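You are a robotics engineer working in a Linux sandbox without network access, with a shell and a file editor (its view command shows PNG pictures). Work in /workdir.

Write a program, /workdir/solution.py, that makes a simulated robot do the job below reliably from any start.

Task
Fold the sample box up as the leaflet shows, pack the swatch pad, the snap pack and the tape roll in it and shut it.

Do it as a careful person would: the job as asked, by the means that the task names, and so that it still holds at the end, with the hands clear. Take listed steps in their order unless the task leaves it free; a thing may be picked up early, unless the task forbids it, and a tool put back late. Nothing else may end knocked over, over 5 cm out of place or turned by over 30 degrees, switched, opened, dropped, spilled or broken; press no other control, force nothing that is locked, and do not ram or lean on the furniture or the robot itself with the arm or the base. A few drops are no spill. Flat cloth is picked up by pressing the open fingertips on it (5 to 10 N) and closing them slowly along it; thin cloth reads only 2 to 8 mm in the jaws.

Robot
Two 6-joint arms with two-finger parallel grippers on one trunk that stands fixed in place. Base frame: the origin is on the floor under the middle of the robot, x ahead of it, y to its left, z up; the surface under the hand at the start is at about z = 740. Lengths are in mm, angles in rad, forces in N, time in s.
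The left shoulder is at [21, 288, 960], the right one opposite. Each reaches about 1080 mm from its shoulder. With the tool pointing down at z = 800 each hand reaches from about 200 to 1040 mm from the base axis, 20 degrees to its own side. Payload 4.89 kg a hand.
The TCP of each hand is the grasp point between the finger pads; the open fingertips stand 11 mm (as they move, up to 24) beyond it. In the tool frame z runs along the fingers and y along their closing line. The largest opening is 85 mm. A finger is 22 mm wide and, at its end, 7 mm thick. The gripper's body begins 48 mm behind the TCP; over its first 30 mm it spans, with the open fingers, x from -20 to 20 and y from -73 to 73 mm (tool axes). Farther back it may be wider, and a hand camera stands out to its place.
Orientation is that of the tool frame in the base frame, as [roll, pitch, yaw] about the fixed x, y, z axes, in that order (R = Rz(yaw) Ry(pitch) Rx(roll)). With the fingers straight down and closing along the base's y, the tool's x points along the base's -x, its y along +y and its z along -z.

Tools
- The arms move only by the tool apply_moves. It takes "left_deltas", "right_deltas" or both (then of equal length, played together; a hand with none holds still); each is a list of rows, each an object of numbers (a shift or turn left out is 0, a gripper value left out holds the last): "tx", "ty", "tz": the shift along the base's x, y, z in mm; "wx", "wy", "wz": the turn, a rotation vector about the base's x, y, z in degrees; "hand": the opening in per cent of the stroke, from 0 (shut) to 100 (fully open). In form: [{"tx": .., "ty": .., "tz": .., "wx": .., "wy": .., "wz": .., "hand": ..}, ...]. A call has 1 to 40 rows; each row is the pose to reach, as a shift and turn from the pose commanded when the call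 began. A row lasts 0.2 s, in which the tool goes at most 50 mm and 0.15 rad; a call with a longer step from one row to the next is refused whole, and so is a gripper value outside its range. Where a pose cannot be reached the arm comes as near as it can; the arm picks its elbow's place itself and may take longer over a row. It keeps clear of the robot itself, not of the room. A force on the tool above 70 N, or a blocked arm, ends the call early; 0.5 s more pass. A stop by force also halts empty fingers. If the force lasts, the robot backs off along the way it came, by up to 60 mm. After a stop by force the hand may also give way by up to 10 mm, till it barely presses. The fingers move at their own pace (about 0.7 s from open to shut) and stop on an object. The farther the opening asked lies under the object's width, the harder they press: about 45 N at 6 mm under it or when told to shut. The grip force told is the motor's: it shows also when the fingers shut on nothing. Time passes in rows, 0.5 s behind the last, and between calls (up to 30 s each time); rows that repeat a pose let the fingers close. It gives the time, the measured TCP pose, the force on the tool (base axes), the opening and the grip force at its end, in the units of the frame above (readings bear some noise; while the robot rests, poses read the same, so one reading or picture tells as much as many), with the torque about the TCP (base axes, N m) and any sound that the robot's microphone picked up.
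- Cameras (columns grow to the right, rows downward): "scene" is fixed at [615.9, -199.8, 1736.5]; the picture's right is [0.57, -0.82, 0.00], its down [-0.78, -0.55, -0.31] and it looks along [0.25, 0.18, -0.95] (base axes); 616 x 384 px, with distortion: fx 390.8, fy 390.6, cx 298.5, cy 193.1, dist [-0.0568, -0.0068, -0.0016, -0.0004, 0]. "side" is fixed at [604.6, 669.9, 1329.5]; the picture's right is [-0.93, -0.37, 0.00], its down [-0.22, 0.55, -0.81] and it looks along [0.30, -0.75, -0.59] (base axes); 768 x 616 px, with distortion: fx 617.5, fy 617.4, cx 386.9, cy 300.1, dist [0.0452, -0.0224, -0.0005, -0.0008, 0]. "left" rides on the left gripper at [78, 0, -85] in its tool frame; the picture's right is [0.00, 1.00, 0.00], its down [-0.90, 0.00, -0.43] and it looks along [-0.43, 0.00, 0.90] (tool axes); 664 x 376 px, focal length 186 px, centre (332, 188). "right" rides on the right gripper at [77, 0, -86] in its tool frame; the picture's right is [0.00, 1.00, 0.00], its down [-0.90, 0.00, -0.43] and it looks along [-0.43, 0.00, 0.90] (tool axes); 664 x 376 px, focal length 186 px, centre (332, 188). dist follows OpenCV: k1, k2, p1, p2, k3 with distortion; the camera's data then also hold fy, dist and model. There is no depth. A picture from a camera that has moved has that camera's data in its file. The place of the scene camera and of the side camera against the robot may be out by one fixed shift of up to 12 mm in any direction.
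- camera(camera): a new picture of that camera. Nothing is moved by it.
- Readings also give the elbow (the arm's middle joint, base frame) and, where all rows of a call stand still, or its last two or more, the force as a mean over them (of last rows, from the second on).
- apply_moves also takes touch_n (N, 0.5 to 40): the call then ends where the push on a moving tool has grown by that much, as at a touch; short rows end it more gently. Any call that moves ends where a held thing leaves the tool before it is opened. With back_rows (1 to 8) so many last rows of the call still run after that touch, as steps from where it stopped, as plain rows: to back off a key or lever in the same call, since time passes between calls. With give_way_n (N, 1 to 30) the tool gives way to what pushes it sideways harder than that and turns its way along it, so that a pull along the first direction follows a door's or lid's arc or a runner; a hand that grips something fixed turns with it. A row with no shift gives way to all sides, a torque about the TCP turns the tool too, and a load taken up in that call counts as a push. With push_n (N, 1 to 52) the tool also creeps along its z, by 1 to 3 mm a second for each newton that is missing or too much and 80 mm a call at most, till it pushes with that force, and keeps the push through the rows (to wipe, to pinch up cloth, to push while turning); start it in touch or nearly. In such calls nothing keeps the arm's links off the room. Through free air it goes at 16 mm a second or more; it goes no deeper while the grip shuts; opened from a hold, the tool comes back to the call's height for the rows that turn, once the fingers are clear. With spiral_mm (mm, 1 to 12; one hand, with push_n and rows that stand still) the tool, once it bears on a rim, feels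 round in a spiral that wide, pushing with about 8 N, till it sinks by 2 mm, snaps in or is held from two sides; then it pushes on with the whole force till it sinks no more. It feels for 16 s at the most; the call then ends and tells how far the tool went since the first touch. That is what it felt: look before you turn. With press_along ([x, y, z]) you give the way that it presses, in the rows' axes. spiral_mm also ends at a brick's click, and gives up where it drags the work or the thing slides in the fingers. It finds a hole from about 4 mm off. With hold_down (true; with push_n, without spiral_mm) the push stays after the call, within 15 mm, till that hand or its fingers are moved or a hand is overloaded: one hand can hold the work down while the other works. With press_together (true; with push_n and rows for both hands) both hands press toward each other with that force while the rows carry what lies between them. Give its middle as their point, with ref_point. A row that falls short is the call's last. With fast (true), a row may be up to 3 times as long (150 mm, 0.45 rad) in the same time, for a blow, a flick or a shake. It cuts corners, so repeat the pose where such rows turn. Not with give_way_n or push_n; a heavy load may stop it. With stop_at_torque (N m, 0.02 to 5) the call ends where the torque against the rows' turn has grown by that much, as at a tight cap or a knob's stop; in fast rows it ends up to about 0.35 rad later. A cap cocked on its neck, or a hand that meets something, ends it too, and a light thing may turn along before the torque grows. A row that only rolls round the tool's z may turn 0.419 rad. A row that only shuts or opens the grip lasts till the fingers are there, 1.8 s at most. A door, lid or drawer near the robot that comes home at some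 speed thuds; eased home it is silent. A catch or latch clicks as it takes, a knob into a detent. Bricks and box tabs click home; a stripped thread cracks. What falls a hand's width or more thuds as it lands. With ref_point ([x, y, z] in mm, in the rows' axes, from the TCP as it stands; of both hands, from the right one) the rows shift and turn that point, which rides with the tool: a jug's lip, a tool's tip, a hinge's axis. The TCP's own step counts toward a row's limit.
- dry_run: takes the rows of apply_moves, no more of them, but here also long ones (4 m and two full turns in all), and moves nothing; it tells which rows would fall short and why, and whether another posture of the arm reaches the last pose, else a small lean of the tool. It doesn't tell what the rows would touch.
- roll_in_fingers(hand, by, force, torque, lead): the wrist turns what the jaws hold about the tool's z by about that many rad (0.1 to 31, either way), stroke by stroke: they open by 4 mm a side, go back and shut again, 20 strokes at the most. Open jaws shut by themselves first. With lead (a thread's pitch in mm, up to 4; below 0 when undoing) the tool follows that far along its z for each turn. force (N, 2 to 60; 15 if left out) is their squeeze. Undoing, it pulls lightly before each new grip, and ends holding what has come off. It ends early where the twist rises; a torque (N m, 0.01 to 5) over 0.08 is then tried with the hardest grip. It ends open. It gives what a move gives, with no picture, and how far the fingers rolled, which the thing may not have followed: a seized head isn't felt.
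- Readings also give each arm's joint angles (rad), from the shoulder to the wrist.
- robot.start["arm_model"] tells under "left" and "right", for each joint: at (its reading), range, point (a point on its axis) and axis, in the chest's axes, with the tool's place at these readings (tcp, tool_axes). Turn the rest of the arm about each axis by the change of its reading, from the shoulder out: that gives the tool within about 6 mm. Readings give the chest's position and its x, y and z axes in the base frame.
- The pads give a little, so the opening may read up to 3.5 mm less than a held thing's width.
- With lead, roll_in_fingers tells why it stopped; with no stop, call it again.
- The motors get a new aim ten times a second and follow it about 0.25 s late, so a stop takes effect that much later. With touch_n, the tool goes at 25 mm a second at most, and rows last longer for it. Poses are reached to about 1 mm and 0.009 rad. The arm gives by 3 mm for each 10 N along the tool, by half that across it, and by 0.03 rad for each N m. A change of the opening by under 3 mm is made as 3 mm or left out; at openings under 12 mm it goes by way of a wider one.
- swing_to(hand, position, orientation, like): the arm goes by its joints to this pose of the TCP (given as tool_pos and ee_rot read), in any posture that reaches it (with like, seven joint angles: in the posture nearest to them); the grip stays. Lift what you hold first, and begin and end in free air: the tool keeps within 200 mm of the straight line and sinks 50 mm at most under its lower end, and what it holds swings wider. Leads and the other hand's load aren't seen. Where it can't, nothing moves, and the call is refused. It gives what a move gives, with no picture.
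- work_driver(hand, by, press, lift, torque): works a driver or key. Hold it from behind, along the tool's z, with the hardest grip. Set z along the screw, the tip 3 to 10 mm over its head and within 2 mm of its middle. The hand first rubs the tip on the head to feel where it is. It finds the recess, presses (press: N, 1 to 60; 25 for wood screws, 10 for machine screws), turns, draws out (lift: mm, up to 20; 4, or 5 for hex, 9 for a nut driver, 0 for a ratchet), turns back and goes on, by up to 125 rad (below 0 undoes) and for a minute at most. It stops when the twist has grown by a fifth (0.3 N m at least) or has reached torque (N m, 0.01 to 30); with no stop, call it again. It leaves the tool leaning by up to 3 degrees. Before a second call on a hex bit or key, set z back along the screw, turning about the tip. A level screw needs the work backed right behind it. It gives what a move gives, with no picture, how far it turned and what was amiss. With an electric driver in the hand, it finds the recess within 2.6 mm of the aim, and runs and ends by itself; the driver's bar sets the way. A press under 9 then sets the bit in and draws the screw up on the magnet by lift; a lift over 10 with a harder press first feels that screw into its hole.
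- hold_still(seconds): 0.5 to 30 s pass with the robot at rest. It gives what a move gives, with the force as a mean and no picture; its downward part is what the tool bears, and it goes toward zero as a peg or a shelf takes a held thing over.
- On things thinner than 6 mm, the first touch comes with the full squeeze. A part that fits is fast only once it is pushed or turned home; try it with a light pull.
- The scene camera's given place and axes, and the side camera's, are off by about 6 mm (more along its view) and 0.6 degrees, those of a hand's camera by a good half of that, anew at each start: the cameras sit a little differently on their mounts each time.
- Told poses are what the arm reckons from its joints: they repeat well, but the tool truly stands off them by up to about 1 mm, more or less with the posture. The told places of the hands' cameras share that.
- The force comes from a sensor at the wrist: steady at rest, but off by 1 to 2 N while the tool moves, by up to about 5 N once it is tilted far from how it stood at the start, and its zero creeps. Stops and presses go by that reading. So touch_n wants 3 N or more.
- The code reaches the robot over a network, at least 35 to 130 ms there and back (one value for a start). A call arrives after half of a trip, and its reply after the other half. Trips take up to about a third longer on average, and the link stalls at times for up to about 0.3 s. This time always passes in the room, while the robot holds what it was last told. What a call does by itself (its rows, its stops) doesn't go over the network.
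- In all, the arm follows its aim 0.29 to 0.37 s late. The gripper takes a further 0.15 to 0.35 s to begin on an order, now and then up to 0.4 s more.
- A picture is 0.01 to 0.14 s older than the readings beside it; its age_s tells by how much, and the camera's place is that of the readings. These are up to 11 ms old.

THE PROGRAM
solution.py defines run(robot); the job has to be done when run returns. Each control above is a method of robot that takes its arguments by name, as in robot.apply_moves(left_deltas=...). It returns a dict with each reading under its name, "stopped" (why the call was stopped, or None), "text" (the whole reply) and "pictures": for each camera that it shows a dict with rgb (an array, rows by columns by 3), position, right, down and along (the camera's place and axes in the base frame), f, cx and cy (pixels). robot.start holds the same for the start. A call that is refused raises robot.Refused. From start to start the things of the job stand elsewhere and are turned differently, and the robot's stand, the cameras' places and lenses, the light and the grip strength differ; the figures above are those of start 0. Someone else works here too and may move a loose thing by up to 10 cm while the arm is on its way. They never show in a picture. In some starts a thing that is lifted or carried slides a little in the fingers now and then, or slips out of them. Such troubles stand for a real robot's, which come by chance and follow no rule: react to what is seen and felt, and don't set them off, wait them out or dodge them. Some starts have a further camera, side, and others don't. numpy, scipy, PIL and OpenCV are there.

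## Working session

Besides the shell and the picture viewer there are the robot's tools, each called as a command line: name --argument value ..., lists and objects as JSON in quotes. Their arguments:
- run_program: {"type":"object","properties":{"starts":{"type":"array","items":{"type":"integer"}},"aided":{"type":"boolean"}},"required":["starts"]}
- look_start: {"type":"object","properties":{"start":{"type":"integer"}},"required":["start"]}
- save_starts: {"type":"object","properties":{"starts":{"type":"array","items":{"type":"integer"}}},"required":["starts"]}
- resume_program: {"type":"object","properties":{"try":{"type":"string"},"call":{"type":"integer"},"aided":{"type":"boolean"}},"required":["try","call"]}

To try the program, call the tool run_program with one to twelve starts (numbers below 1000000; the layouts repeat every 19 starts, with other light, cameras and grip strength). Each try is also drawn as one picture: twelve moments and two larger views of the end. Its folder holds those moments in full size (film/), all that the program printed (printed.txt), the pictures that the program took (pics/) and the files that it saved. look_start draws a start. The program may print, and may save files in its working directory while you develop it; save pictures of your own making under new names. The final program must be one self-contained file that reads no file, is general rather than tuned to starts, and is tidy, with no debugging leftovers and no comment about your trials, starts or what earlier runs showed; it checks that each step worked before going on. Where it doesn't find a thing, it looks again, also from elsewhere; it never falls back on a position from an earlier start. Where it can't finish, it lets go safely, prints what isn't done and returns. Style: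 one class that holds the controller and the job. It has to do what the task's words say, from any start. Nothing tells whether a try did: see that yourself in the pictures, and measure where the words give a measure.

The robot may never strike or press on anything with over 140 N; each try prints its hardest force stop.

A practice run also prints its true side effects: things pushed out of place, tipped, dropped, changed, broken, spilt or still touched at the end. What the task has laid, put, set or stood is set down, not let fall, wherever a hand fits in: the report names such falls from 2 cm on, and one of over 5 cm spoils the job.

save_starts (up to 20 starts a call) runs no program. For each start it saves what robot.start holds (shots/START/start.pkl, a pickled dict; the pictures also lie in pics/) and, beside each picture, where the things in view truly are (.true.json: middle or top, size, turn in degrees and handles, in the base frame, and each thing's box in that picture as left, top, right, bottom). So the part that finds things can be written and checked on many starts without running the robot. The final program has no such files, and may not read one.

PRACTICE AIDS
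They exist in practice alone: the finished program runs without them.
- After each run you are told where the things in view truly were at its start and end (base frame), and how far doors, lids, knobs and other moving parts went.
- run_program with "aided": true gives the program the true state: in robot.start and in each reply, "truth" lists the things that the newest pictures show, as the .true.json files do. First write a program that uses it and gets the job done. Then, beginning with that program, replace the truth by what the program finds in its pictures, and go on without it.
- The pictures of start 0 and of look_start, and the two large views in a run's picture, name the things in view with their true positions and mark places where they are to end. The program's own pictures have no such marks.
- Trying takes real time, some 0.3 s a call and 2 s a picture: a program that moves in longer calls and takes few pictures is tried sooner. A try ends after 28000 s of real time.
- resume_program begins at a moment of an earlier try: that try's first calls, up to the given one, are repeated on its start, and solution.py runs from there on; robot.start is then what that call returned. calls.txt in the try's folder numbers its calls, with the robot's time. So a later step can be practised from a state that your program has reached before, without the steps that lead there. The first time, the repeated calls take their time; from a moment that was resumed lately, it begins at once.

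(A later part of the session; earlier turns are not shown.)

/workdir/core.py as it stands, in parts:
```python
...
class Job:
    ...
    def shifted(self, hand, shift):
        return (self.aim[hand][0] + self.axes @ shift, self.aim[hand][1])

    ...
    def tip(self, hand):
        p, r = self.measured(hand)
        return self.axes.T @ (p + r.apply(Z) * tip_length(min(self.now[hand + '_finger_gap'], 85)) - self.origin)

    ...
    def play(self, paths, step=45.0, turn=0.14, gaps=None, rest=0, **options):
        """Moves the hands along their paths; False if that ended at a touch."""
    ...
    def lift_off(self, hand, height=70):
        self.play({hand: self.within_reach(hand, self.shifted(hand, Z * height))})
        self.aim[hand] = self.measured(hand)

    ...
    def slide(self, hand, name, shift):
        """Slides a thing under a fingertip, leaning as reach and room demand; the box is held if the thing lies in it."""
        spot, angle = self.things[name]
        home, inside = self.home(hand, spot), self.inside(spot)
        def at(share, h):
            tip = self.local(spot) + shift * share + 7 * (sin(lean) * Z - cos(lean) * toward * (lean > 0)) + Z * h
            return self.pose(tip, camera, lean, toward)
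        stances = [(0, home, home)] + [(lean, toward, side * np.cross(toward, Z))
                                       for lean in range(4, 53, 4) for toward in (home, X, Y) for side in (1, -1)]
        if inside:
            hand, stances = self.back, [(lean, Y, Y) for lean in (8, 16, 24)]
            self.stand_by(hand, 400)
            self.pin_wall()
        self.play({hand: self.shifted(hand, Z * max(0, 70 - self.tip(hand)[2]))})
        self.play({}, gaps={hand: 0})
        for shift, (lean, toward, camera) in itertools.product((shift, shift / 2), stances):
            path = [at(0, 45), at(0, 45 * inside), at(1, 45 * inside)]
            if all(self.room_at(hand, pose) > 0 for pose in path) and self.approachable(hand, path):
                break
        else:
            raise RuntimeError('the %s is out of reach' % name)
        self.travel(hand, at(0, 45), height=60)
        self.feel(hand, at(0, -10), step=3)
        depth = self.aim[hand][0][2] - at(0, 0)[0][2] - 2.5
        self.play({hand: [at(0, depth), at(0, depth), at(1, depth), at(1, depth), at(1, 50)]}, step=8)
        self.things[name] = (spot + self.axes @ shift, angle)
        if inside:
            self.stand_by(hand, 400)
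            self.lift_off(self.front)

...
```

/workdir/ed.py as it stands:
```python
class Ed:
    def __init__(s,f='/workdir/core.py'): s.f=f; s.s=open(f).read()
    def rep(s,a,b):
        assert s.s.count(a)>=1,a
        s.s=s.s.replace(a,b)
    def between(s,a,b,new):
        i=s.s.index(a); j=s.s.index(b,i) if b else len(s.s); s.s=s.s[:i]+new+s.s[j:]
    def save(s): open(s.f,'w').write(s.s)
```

```bash
cd /workdir && python3 - <<'E'
from ed import Ed
e=Ed()
e.rep("self.play({hand: self.shifted(hand, Z * max(0, 70 - self.tip(hand)[2]))})","self.lift_off(hand, max(5, 70 - self.tip(hand)[2]))")
e.save()
E
python3 -c "import core" && cp core.py solution.py && cp core.py core_v6.py
```

```text
(no output)
```

run_program --starts '[45,30,32,33,34,35]'

```text
start 45: the program ran to its end; ended at 1117 s after 511 calls; force stops 0; side effects: none; picture: runs/067_start45/film.png
truly, at the start (base frame, mm): sample box middle [724.0, -302.0, 741.0], turned -10.0 degrees; swatch pad middle [989.0, 81.0, 749.0], turned 164.0 degrees; sample box inside top [724.0, -300.0, 743.0], turned -10.0 degrees; snap pack middle [579.0, -532.0, 749.0], turned 160.0 degrees; tape roll middle [749.0, -585.0, 750.0], turned -145.0 degrees; sample box inner wall middle [696.0, -464.0, 741.0], turned to -0.0 degrees (shut 90.0, open 0.0); sample box left front ear middle [596.0, -389.0, 741.0], turned to -0.0 degrees (shut 90.0, open 0.0); sample box wall top middle [701.0, -436.0, 741.0], turned to -0.0 degrees (shut 90.0, open 0.0); sample box front wall middle [706.0, -408.0, 741.0], turned to -0.0 degrees (shut 90.0, open 0.0); sample box left lid wing middle [659.0, -75.0, 741.0], turned to 0.0 degrees (shut 90.0, open 0.0); sample box left back ear middle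 [631.0, -178.0, 741.0], turned to 0.0 degrees (shut 90.0, open 0.0); sample box left side middle [613.0, -283.0, 741.0], turned to 0.0 degrees (shut 90.0, open 0.0); sample box right front ear middle [816.0, -427.0, 741.0], turned to -0.0 degrees (shut 90.0, open 0.0); sample box lid middle [759.0, -95.0, 741.0], turned to 0.0 degrees (shut 90.0, open 0.0); sample box lid flap middle [775.0, 1.0, 741.0], turned to 0.0 degrees (shut 90.0, open 0.0); sample box back wall middle [742.0, -196.0, 741.0], turned to -0.0 degrees (shut 90.0, open 0.0)
truly, at the end (base frame, mm): sample box middle [634.0, -78.0, 741.0], turned -4.0 degrees; swatch pad middle [600.0, -89.0, 752.0], turned 85.0 degrees; sample box inside top [634.0, -77.0, 743.0], turned -4.0 degrees; snap pack middle [663.0, -105.0, 752.0], turned 86.0 degrees; tape roll middle [666.0, -43.0, 753.0], turned -60.0 degrees; sample box wall top middle [628.0, -157.0, 793.0], turned to 90.2 degrees (shut 90.0, open 0.0); sample box front wall middle [627.0, -160.0, 767.0], turned to 89.4 degrees (shut 90.0, open 0.0); sample box right front ear middle [685.0, -161.0, 767.0], turned to 89.6 degrees (shut 90.0, open 0.0); sample box lid flap middle [628.0, -148.0, 772.0], turned to 87.5 degrees (shut 90.0, open 0.0); sample box inner wall middle [628.0, -153.0, 767.0], turned to 89.0 degrees (shut 90.0, open 0.0); sample box left front ear middle [570.0, -152.0, 767.0], turned to 89.6 degrees (shut 90.0, open 0.0); sample box lid middle [634.0, -71.0, 793.0], turned to 92.2 degrees (shut 90.0, open 0.0); sample box right lid wing middle [716.0, -81.0, 773.0], turned to 89.8 degrees (shut 90.0, open 0.0); sample box right side middle [720.0, -85.0, 767.0], turned to 89.3 degrees (shut 90.0, open 0.0); sample box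 left lid wing middle [552.0, -68.0, 773.0], turned to 89.0 degrees (shut 90.0, open 0.0); sample box left side middle [547.0, -72.0, 767.0], turned to 89.3 degrees (shut 90.0, open 0.0)
truly, parts that move: sample box inner wall turns from 90 (shut) to 0 (open) degrees: -0 at the start, -0 to 108.5 on the way, 89 at the end; sample box left front ear turns from 90 (shut) to 0 (open) degrees: -0 at the start, -8.2 to 145 on the way, 89.6 at the end; sample box wall top turns from 90 (shut) to 0 (open) degrees: -0 at the start, -0 to 109 on the way, 90.2 at the end; sample box front wall turns from 90 (shut) to 0 (open) degrees: -0 at the start, -0 to 90.3 on the way, 89.4 at the end; sample box left lid wing turns from 90 (shut) to 0 (open) degrees: 0 at the start, 0 to 150.2 on the way, 89 at the end; sample box left back ear turns from 90 (shut) to 0 (open) degrees: 0 at the start, -8.1 to 159.9 on the way, 89.4 at the end; sample box left side turns from 90 (shut) to 0 (open) degrees: 0 at the start, 0 to 138.5 on the way, 89.3 at the end; sample box right front ear turns from 90 (shut) to 0 (open) degrees: -0 at the start, -6.4 to 142.1 on the way, 89.6 at the end
The box is folded, packed and shut.

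start 30: the program ran to its end; ended at 1124 s after 512 calls; force stops 0; side effects: none; picture: runs/067_start30/film.png
truly, at the start (base frame, mm): sample box middle [738.0, -86.0, 741.0], turned 29.0 degrees; swatch pad middle [812.0, 283.0, 749.0], turned 71.0 degrees; sample box inside top [737.0, -84.0, 743.0], turned 29.0 degrees; snap pack middle [858.0, -314.0, 749.0], turned 109.0 degrees; tape roll middle [1003.0, -227.0, 750.0], turned -132.0 degrees; sample box right lid wing middle [724.0, 149.0, 741.0], turned to 0.0 degrees (shut 90.0, open 0.0); sample box lid flap middle [589.0, 183.0, 741.0], turned to 0.0 degrees (shut 90.0, open 0.0); sample box left front ear middle [691.0, -234.0, 741.0], turned to -0.0 degrees (shut 90.0, open 0.0); sample box lid middle [636.0, 98.0, 741.0], turned to -0.0 degrees (shut 90.0, open 0.0); sample box inner wall middle [817.0, -230.0, 741.0], turned to -0.0 degrees (shut 90.0, open 0.0); sample box wall top middle [803.0, -205.0, 741.0], turned to -0.0 degrees (shut 90.0, open 0.0); sample box front wall middle [789.0, -180.0, 741.0], turned to -0.0 degrees (shut 90.0, open 0.0); sample box left side middle [639.0, -140.0, 741.0], turned to 0.0 degrees (shut 90.0, open 0.0); sample box right back ear middle [784.0, 62.0, 741.0], turned to 0.0 degrees (shut 90.0, open 0.0); sample box back wall middle [686.0, 8.0, 741.0], turned to -0.0 degrees (shut 90.0, open 0.0); sample box left lid wing middle [546.0, 51.0, 741.0], turned to 0.0 degrees (shut 90.0, open 0.0)
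truly, at the end (base frame, mm): sample box middle [676.0, -79.0, 741.0], turned 7.0 degrees; swatch pad middle [646.0, -95.0, 752.0], turned 96.0 degrees; sample box inside top [676.0, -77.0, 743.0], turned 7.0 degrees; snap pack middle [711.0, -100.0, 752.0], turned 97.0 degrees; tape roll middle [702.0, -38.0, 753.0], turned -49.0 degrees; sample box wall top middle [686.0, -157.0, 793.0], turned to 90.1 degrees (shut 90.0, open 0.0); sample box front wall middle [686.0, -160.0, 767.0], turned to 89.4 degrees (shut 90.0, open 0.0); sample box right front ear middle [743.0, -149.0, 767.0], turned to 89.6 degrees (shut 90.0, open 0.0); sample box inner wall middle [685.0, -153.0, 767.0], turned to 89.1 degrees (shut 90.0, open 0.0); sample box lid flap middle [685.0, -148.0, 771.0], turned to 87.1 degrees (shut 90.0, open 0.0); sample box left front ear middle [629.0, -164.0, 767.0], turned to 89.6 degrees (shut 90.0, open 0.0); sample box lid middle [675.0, -72.0, 792.0], turned to 92.6 degrees (shut 90.0, open 0.0); sample box right lid wing middle [757.0, -65.0, 773.0], turned to 90.8 degrees (shut 90.0, open 0.0); sample box right side middle [762.0, -68.0, 767.0], turned to 89.3 degrees (shut 90.0, open 0.0); sample box left lid wing middle [594.0, -85.0, 773.0], turned to 89.9 degrees (shut 90.0, open 0.0); sample box left side middle [590.0, -90.0, 767.0], turned to 89.3 degrees (shut 90.0, open 0.0)
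truly, parts that move: sample box right lid wing turns from 90 (shut) to 0 (open) degrees: 0 at the start, 0 to 153.3 on the way, 90.8 at the end; sample box lid flap turns from 90 (shut) to 0 (open) degrees: 0 at the start, 0 to 106.1 on the way, 87.1 at the end; sample box left front ear turns from 90 (shut) to 0 (open) degrees: -0 at the start, -8.2 to 142.9 on the way, 89.6 at the end; sample box lid turns from 90 (shut) to 0 (open) degrees: -0 at the start, -0.6 to 92.6 on the way, 92.6 at the end; sample box inner wall turns from 90 (shut) to 0 (open) degrees: -0 at the start, -0 to 108 on the way, 89.1 at the end; sample box wall top turns from 90 (shut) to 0 (open) degrees: -0 at the start, -0 to 108.3 on the way, 90.1 at the end; sample box front wall turns from 90 (shut) to 0 (open) degrees: -0 at the start, -0 to 90.8 on the way, 89.4 at the end; sample box left side turns from 90 (shut) to 0 (open) degrees: 0 at the start, 0 to 138.5 on the way, 89.3 at the end
The box is folded, packed and shut.

start 32: the program ran to its end; ended at 1126 s after 536 calls; force stops 0; side effects: none; picture: runs/067_start32/film.png
truly, at the start (base frame, mm): sample box middle [754.0, 21.0, 741.0], turned 12.0 degrees; swatch pad middle [685.0, 431.0, 749.0], turned -133.0 degrees; sample box inside top [753.0, 23.0, 743.0], turned 12.0 degrees; snap pack middle [669.0, -221.0, 749.0], turned 141.0 degrees; tape roll middle [747.0, -333.0, 750.0], turned -158.0 degrees; sample box left lid wing middle [611.0, 209.0, 741.0], turned to 0.0 degrees (shut 90.0, open 0.0); sample box left back ear middle [623.0, 104.0, 741.0], turned to 0.0 degrees (shut 90.0, open 0.0); sample box left front ear middle [666.0, -106.0, 741.0], turned to -0.0 degrees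 (shut 90.0, open 0.0); sample box lid middle [712.0, 226.0, 741.0], turned to 0.0 degrees (shut 90.0, open 0.0); sample box inner wall middle [787.0, -140.0, 741.0], turned to -0.0 degrees (shut 90.0, open 0.0); sample box back wall middle [732.0, 127.0, 741.0], turned to -0.0 degrees (shut 90.0, open 0.0); sample box wall top middle [781.0, -112.0, 741.0], turned to -0.0 degrees (shut 90.0, open 0.0); sample box lid flap middle [692.0, 322.0, 741.0], turned to 0.0 degrees (shut 90.0, open 0.0); sample box left side middle [644.0, -1.0, 741.0], turned to 0.0 degrees (shut 90.0, open 0.0); sample box front wall middle [775.0, -84.0, 741.0], turned to -0.0 degrees (shut 90.0, open 0.0); sample box right lid wing middle [811.0, 250.0, 741.0], turned to 0.0 degrees (shut 90.0, open 0.0)
truly, at the end (base frame, mm): sample box middle [652.0, -78.0, 741.0], turned 3.0 degrees; swatch pad middle [619.0, -93.0, 752.0], turned -88.0 degrees; sample box inside top [652.0, -76.0, 743.0], turned 3.0 degrees; sample box wall top middle [656.0, -157.0, 793.0], turned to 90.3 degrees (shut 90.0, open 0.0); sample box front wall middle [656.0, -160.0, 767.0], turned to 89.4 degrees (shut 90.0, open 0.0); sample box right front ear middle [713.0, -153.0, 767.0], turned to 89.6 degrees (shut 90.0, open 0.0); sample box inner wall middle [656.0, -153.0, 767.0], turned to 88.9 degrees (shut 90.0, open 0.0); sample box lid flap middle [656.0, -148.0, 770.0], turned to 86.8 degrees (shut 90.0, open 0.0); sample box lid middle [651.0, -71.0, 792.0], turned to 92.9 degrees (shut 90.0, open 0.0); sample box right lid wing middle [733.0, -70.0, 772.0], turned to 91.0 degrees (shut 90.0, open 0.0); sample box right side middle [738.0, -74.0, 767.0], turned to 89.3 degrees (shut 90.0, open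 0.0); sample box left lid wing middle [569.0, -79.0, 772.0], turned to 89.4 degrees (shut 90.0, open 0.0); sample box left side middle [565.0, -83.0, 767.0], turned to 89.3 degrees (shut 90.0, open 0.0); sample box right back ear middle [706.0, 3.0, 767.0], turned to 89.4 degrees (shut 90.0, open 0.0); sample box back wall middle [647.0, 4.0, 767.0], turned to 87.5 degrees (shut 90.0, open 0.0); sample box left back ear middle [589.0, -3.0, 767.0], turned to 89.5 degrees (shut 90.0, open 0.0)
truly, parts that move: sample box left lid wing turns from 90 (shut) to 0 (open) degrees: 0 at the start, 0 to 150.9 on the way, 89.4 at the end; sample box left back ear turns from 90 (shut) to 0 (open) degrees: 0 at the start, -9 to 160.2 on the way, 89.5 at the end; sample box left front ear turns from 90 (shut) to 0 (open) degrees: -0 at the start, -9.1 to 145 on the way, 89.6 at the end; sample box lid turns from 90 (shut) to 0 (open) degrees: 0 at the start, -0.8 to 92.9 on the way, 92.9 at the end; sample box inner wall turns from 90 (shut) to 0 (open) degrees: -0 at the start, -0 to 107.9 on the way, 88.9 at the end; sample box back wall turns from 90 (shut) to 0 (open) degrees: -0 at the start, -0.2 to 90.7 on the way, 87.5 at the end; sample box wall top turns from 90 (shut) to 0 (open) degrees: -0 at the start, -0 to 108.3 on the way, 90.3 at the end; sample box lid flap turns from 90 (shut) to 0 (open) degrees: 0 at the start, 0 to 104.3 on the way, 86.8 at the end
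The box is folded, packed and shut.

start 33: the program ran to its end; ended at 1182 s after 537 calls; force stops 0; side effects: none; picture: runs/067_start33/film.png
truly, at the start (base frame, mm): sample box middle [826.0, -41.0, 741.0], turned 20.0 degrees; swatch pad middle [859.0, 363.0, 749.0], turned 142.0 degrees; sample box inside top [826.0, -40.0, 743.0], turned 20.0 degrees; snap pack middle [977.0, -256.0, 749.0], turned 11.0 degrees; tape roll middle [744.0, -305.0, 750.0], turned 43.0 degrees; sample box lid flap middle [721.0, 247.0, 741.0], turned to 0.0 degrees (shut 90.0, open 0.0); sample box lid middle [755.0, 155.0, 741.0], turned to 0.0 degrees (shut 90.0, open 0.0); sample box left lid wing middle [658.0, 123.0, 741.0], turned to 0.0 degrees (shut 90.0, open 0.0); sample box right lid wing middle [849.0, 193.0, 741.0], turned to 0.0 degrees (shut 90.0, open 0.0); sample box back wall middle [790.0, 59.0, 741.0], turned to -0.0 degrees (shut 90.0, open 0.0); sample box left back ear middle [685.0, 21.0, 741.0], turned to 0.0 degrees (shut 90.0, open 0.0); sample box right back ear middle [895.0, 97.0, 741.0], turned to 0.0 degrees (shut 90.0, open 0.0); sample box left front ear middle [758.0, -181.0, 741.0], turned to -0.0 degrees (shut 90.0, open 0.0); sample box left side middle [721.0, -80.0, 741.0], turned to 0.0 degrees (shut 90.0, open 0.0); sample box inner wall middle [883.0, -196.0, 741.0], turned to -0.0 degrees (shut 90.0, open 0.0); sample box wall top middle [873.0, -169.0, 741.0], turned to -0.0 degrees (shut 90.0, open 0.0)
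truly, at the end (base frame, mm): sample box middle [673.0, -77.0, 741.0], turned 6.0 degrees; swatch pad middle [641.0, -94.0, 752.0], turned 96.0 degrees; sample box inside top [673.0, -75.0, 743.0], turned 6.0 degrees; snap pack middle [707.0, -101.0, 752.0], turned 97.0 degrees; tape roll middle [699.0, -35.0, 753.0], turned -27.0 degrees; sample box wall top middle [682.0, -155.0, 793.0], turned to 90.2 degrees (shut 90.0, open 0.0); sample box front wall middle [682.0, -158.0, 767.0], turned to 89.4 degrees (shut 90.0, open 0.0); sample box right front ear middle [739.0, -148.0, 767.0], turned to 89.6 degrees (shut 90.0, open 0.0); sample box inner wall middle [681.0, -151.0, 767.0], turned to 89.1 degrees (shut 90.0, open 0.0); sample box lid flap middle [681.0, -147.0, 771.0], turned to 87.0 degrees (shut 90.0, open 0.0); sample box left front ear middle [625.0, -161.0, 767.0], turned to 89.6 degrees (shut 90.0, open 0.0); sample box lid middle [672.0, -70.0, 792.0], turned to 92.7 degrees (shut 90.0, open 0.0); sample box right lid wing middle [754.0, -64.0, 772.0], turned to 90.2 degrees (shut 90.0, open 0.0); sample box right side middle [759.0, -67.0, 767.0], turned to 89.3 degrees (shut 90.0, open 0.0); sample box left lid wing middle [591.0, -82.0, 772.0], turned to 89.7 degrees (shut 90.0, open 0.0); sample box left side middle [587.0, -87.0, 767.0], turned to 89.3 degrees (shut 90.0, open 0.0)
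truly, parts that move: sample box lid flap turns from 90 (shut) to 0 (open) degrees: 0 at the start, 0 to 106.9 on the way, 87 at the end; sample box lid turns from 90 (shut) to 0 (open) degrees: 0 at the start, -0.9 to 92.7 on the way, 92.7 at the end; sample box left lid wing turns from 90 (shut) to 0 (open) degrees: 0 at the start, 0 to 152.3 on the way, 89.7 at the end; sample box right lid wing turns from 90 (shut) to 0 (open) degrees: 0 at the start, 0 to 152.2 on the way, 90.2 at the end; sample box back wall turns from 90 (shut) to 0 (open) degrees: -0 at the start, -0.2 to 90.7 on the way, 87.5 at the end; sample box left back ear turns from 90 (shut) to 0 (open) degrees: 0 at the start, -8.1 to 160.4 on the way, 89.4 at the end; sample box right back ear turns from 90 (shut) to 0 (open) degrees: 0 at the start, -6.5 to 158.8 on the way, 89.4 at the end; sample box left front ear turns from 90 (shut) to 0 (open) degrees: -0 at the start, -8.1 to 143 on the way, 89.6 at the end
The box is folded, packed and shut.

start 34: the program ran to its end; ended at 1184 s after 604 calls; force stops 0; side effects: none; picture: runs/067_start34/film.png
truly, at the start (base frame, mm): sample box middle [760.0, -44.0, 741.0], turned 3.0 degrees; swatch pad middle [840.0, 406.0, 749.0], turned -16.0 degrees; sample box inside top [760.0, -42.0, 743.0], turned 3.0 degrees; snap pack middle [686.0, -302.0, 749.0], turned 158.0 degrees; tape roll middle [827.0, -286.0, 750.0], turned 40.0 degrees; sample box left lid wing middle [646.0, 162.0, 741.0], turned to 0.0 degrees (shut 90.0, open 0.0); sample box left back ear middle [642.0, 56.0, 741.0], turned to 0.0 degrees (shut 90.0, open 0.0); sample box lid middle [748.0, 165.0, 741.0], turned to 0.0 degrees (shut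 90.0, open 0.0); sample box back wall middle [754.0, 63.0, 741.0], turned to -0.0 degrees (shut 90.0, open 0.0); sample box lid flap middle [742.0, 262.0, 741.0], turned to 0.0 degrees (shut 90.0, open 0.0); sample box left side middle [648.0, -50.0, 741.0], turned to 0.0 degrees (shut 90.0, open 0.0); sample box right lid wing middle [849.0, 174.0, 741.0], turned to 0.0 degrees (shut 90.0, open 0.0); sample box inner wall middle [769.0, -208.0, 741.0], turned to -0.0 degrees (shut 90.0, open 0.0); sample box wall top middle [768.0, -180.0, 741.0], turned to -0.0 degrees (shut 90.0, open 0.0); sample box right back ear middle [866.0, 69.0, 741.0], turned to 0.0 degrees (shut 90.0, open 0.0); sample box left front ear middle [654.0, -158.0, 741.0], turned to -0.0 degrees (shut 90.0, open 0.0)
truly, at the end (base frame, mm): sample box middle [668.0, -76.0, 741.0], turned 3.0 degrees; swatch pad middle [635.0, -90.0, 752.0], turned -87.0 degrees; sample box inside top [667.0, -75.0, 743.0], turned 3.0 degrees; snap pack middle [701.0, -100.0, 752.0], turned 94.0 degrees; tape roll middle [697.0, -35.0, 753.0], turned -48.0 degrees; sample box wall top middle [672.0, -155.0, 793.0], turned to 89.7 degrees (shut 90.0, open 0.0); sample box front wall middle [673.0, -158.0, 767.0], turned to 89.4 degrees (shut 90.0, open 0.0); sample box right front ear middle [730.0, -151.0, 767.0], turned to 89.6 degrees (shut 90.0, open 0.0); sample box inner wall middle [672.0, -151.0, 767.0], turned to 89.5 degrees (shut 90.0, open 0.0); sample box lid flap middle [672.0, -146.0, 770.0], turned to 86.8 degrees (shut 90.0, open 0.0); sample box left front ear middle [615.0, -158.0, 767.0], turned to 89.6 degrees (shut 90.0, open 0.0); sample box lid middle [667.0, -69.0, 792.0], turned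 to 92.9 degrees (shut 90.0, open 0.0); sample box right lid wing middle [749.0, -67.0, 772.0], turned to 91.2 degrees (shut 90.0, open 0.0); sample box right side middle [754.0, -71.0, 767.0], turned to 89.3 degrees (shut 90.0, open 0.0); sample box left lid wing middle [585.0, -77.0, 772.0], turned to 89.7 degrees (shut 90.0, open 0.0); sample box left side middle [581.0, -82.0, 767.0], turned to 89.3 degrees (shut 90.0, open 0.0)
truly, parts that move: sample box left lid wing turns from 90 (shut) to 0 (open) degrees: 0 at the start, 0 to 153.2 on the way, 89.7 at the end; sample box left back ear turns from 90 (shut) to 0 (open) degrees: 0 at the start, -5.9 to 161.5 on the way, 89.5 at the end; sample box lid turns from 90 (shut) to 0 (open) degrees: 0 at the start, -0.8 to 92.9 on the way, 92.9 at the end; sample box back wall turns from 90 (shut) to 0 (open) degrees: -0 at the start, -0.1 to 90.7 on the way, 87.5 at the end; sample box lid flap turns from 90 (shut) to 0 (open) degrees: 0 at the start, 0 to 106.5 on the way, 86.8 at the end; sample box left side turns from 90 (shut) to 0 (open) degrees: 0 at the start, 0 to 137.5 on the way, 89.3 at the end; sample box right lid wing turns from 90 (shut) to 0 (open) degrees: 0 at the start, 0 to 154.1 on the way, 91.2 at the end; sample box inner wall turns from 90 (shut) to 0 (open) degrees: -0 at the start, -0.7 to 108.2 on the way, 89.5 at the end
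The box is folded, packed and shut.

start 35: the program ran to its end; ended at 1143 s after 562 calls; force stops 0; side effects: none; picture: runs/067_start35/film.png
truly, at the start (base frame, mm): sample box middle [748.0, -36.0, 741.0], turned -1.0 degrees; swatch pad middle [681.0, 345.0, 749.0], turned -145.0 degrees; sample box inside top [748.0, -35.0, 743.0], turned -1.0 degrees; snap pack middle [937.0, -242.0, 749.0], turned 22.0 degrees; tape roll middle [957.0, -111.0, 750.0], turned 77.0 degrees; sample box inner wall middle [746.0, -201.0, 741.0], turned to -0.0 degrees (shut 90.0, open 0.0); sample box left front ear middle [635.0, -142.0, 741.0], turned to -0.0 degrees (shut 90.0, open 0.0); sample box wall top middle [746.0, -172.0, 741.0], turned to -0.0 degrees (shut 90.0, open 0.0); sample box front wall middle [747.0, -144.0, 741.0], turned to -0.0 degrees (shut 90.0, open 0.0); sample box left lid wing middle [649.0, 177.0, 741.0], turned to 0.0 degrees (shut 90.0, open 0.0); sample box left back ear middle [637.0, 72.0, 741.0], turned to 0.0 degrees (shut 90.0, open 0.0); sample box left side middle [636.0, -35.0, 741.0], turned to 0.0 degrees (shut 90.0, open 0.0); sample box right front ear middle [859.0, -145.0, 741.0], turned to -0.0 degrees (shut 90.0, open 0.0); sample box lid middle [751.0, 173.0, 741.0], turned to 0.0 degrees (shut 90.0, open 0.0); sample box back wall middle [749.0, 71.0, 741.0], turned to -0.0 degrees (shut 90.0, open 0.0); sample box lid flap middle [752.0, 270.0, 741.0], turned to 0.0 degrees (shut 90.0, open 0.0)
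truly, at the end (base frame, mm): sample box middle [672.0, -77.0, 741.0], turned 4.0 degrees; swatch pad middle [639.0, -91.0, 752.0], turned -86.0 degrees; sample box inside top [672.0, -75.0, 743.0], turned 4.0 degrees; snap pack middle [705.0, -101.0, 752.0], turned 94.0 degrees; tape roll middle [699.0, -37.0, 753.0], turned 140.0 degrees; sample box wall top middle [677.0, -155.0, 793.0], turned to 90.3 degrees (shut 90.0, open 0.0); sample box front wall middle [678.0, -159.0, 767.0], turned to 89.4 degrees (shut 90.0, open 0.0); sample box right front ear middle [735.0, -151.0, 767.0], turned to 89.6 degrees (shut 90.0, open 0.0); sample box inner wall middle [677.0, -151.0, 767.0], turned to 88.9 degrees (shut 90.0, open 0.0); sample box lid flap middle [677.0, -147.0, 771.0], turned to 87.1 degrees (shut 90.0, open 0.0); sample box left front ear middle [620.0, -159.0, 767.0], turned to 89.6 degrees (shut 90.0, open 0.0); sample box lid middle [671.0, -70.0, 792.0], turned to 92.6 degrees (shut 90.0, open 0.0); sample box right lid wing middle [753.0, -67.0, 773.0], turned to 90.6 degrees (shut 90.0, open 0.0); sample box right side middle [758.0, -71.0, 767.0], turned to 89.3 degrees (shut 90.0, open 0.0); sample box left lid wing middle [590.0, -79.0, 773.0], turned to 89.8 degrees (shut 90.0, open 0.0); sample box left side middle [585.0, -83.0, 767.0], turned to 89.3 degrees (shut 90.0, open 0.0)
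truly, parts that move: sample box inner wall turns from 90 (shut) to 0 (open) degrees: -0 at the start, -0 to 107.4 on the way, 88.9 at the end; sample box left front ear turns from 90 (shut) to 0 (open) degrees: -0 at the start, -6.9 to 143.4 on the way, 89.6 at the end; sample box wall top turns from 90 (shut) to 0 (open) degrees: -0 at the start, -0 to 109 on the way, 90.3 at the end; sample box front wall turns from 90 (shut) to 0 (open) degrees: -0 at the start, -0 to 90.8 on the way, 89.4 at the end; sample box left lid wing turns from 90 (shut) to 0 (open) degrees: 0 at the start, 0 to 153.1 on the way, 89.8 at the end; sample box left back ear turns from 90 (shut) to 0 (open) degrees: 0 at the start, -6.9 to 158.5 on the way, 89.4 at the end; sample box left side turns from 90 (shut) to 0 (open) degrees: 0 at the start, 0 to 137.9 on the way, 89.3 at the end; sample box right front ear turns from 90 (shut) to 0 (open) degrees: -0 at the start, -8.8 to 143.9 on the way, 89.6 at the end
The box is folded, packed and shut.
```

```bash
cd /workdir && cat > last.py <<'E'
import glob,cv2,numpy as np,sys
ims=[]
for r in sorted(glob.glob(f'runs/{sys.argv[1]}_*')):
    f=sorted(glob.glob(r+'/pics/*.png'),key=lambda x:int(x.split('/')[-1].split('_')[0]))
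    i=np.vstack([cv2.resize(cv2.imread(x)[:250],(420,158)) for x in f[-2:]]); cv2.putText(i,r.split('_')[-1],(5,20),0,.6,(0,200,255),2); ims.append(i)
while len(ims)%3: ims.append(0*ims[0])
cv2.imwrite('v/a.png',np.vstack([np.hstack(ims[i:i+3]) for i in range(0,len(ims),3)]))
E
python3 last.py 067
```

```text
(no output)
```

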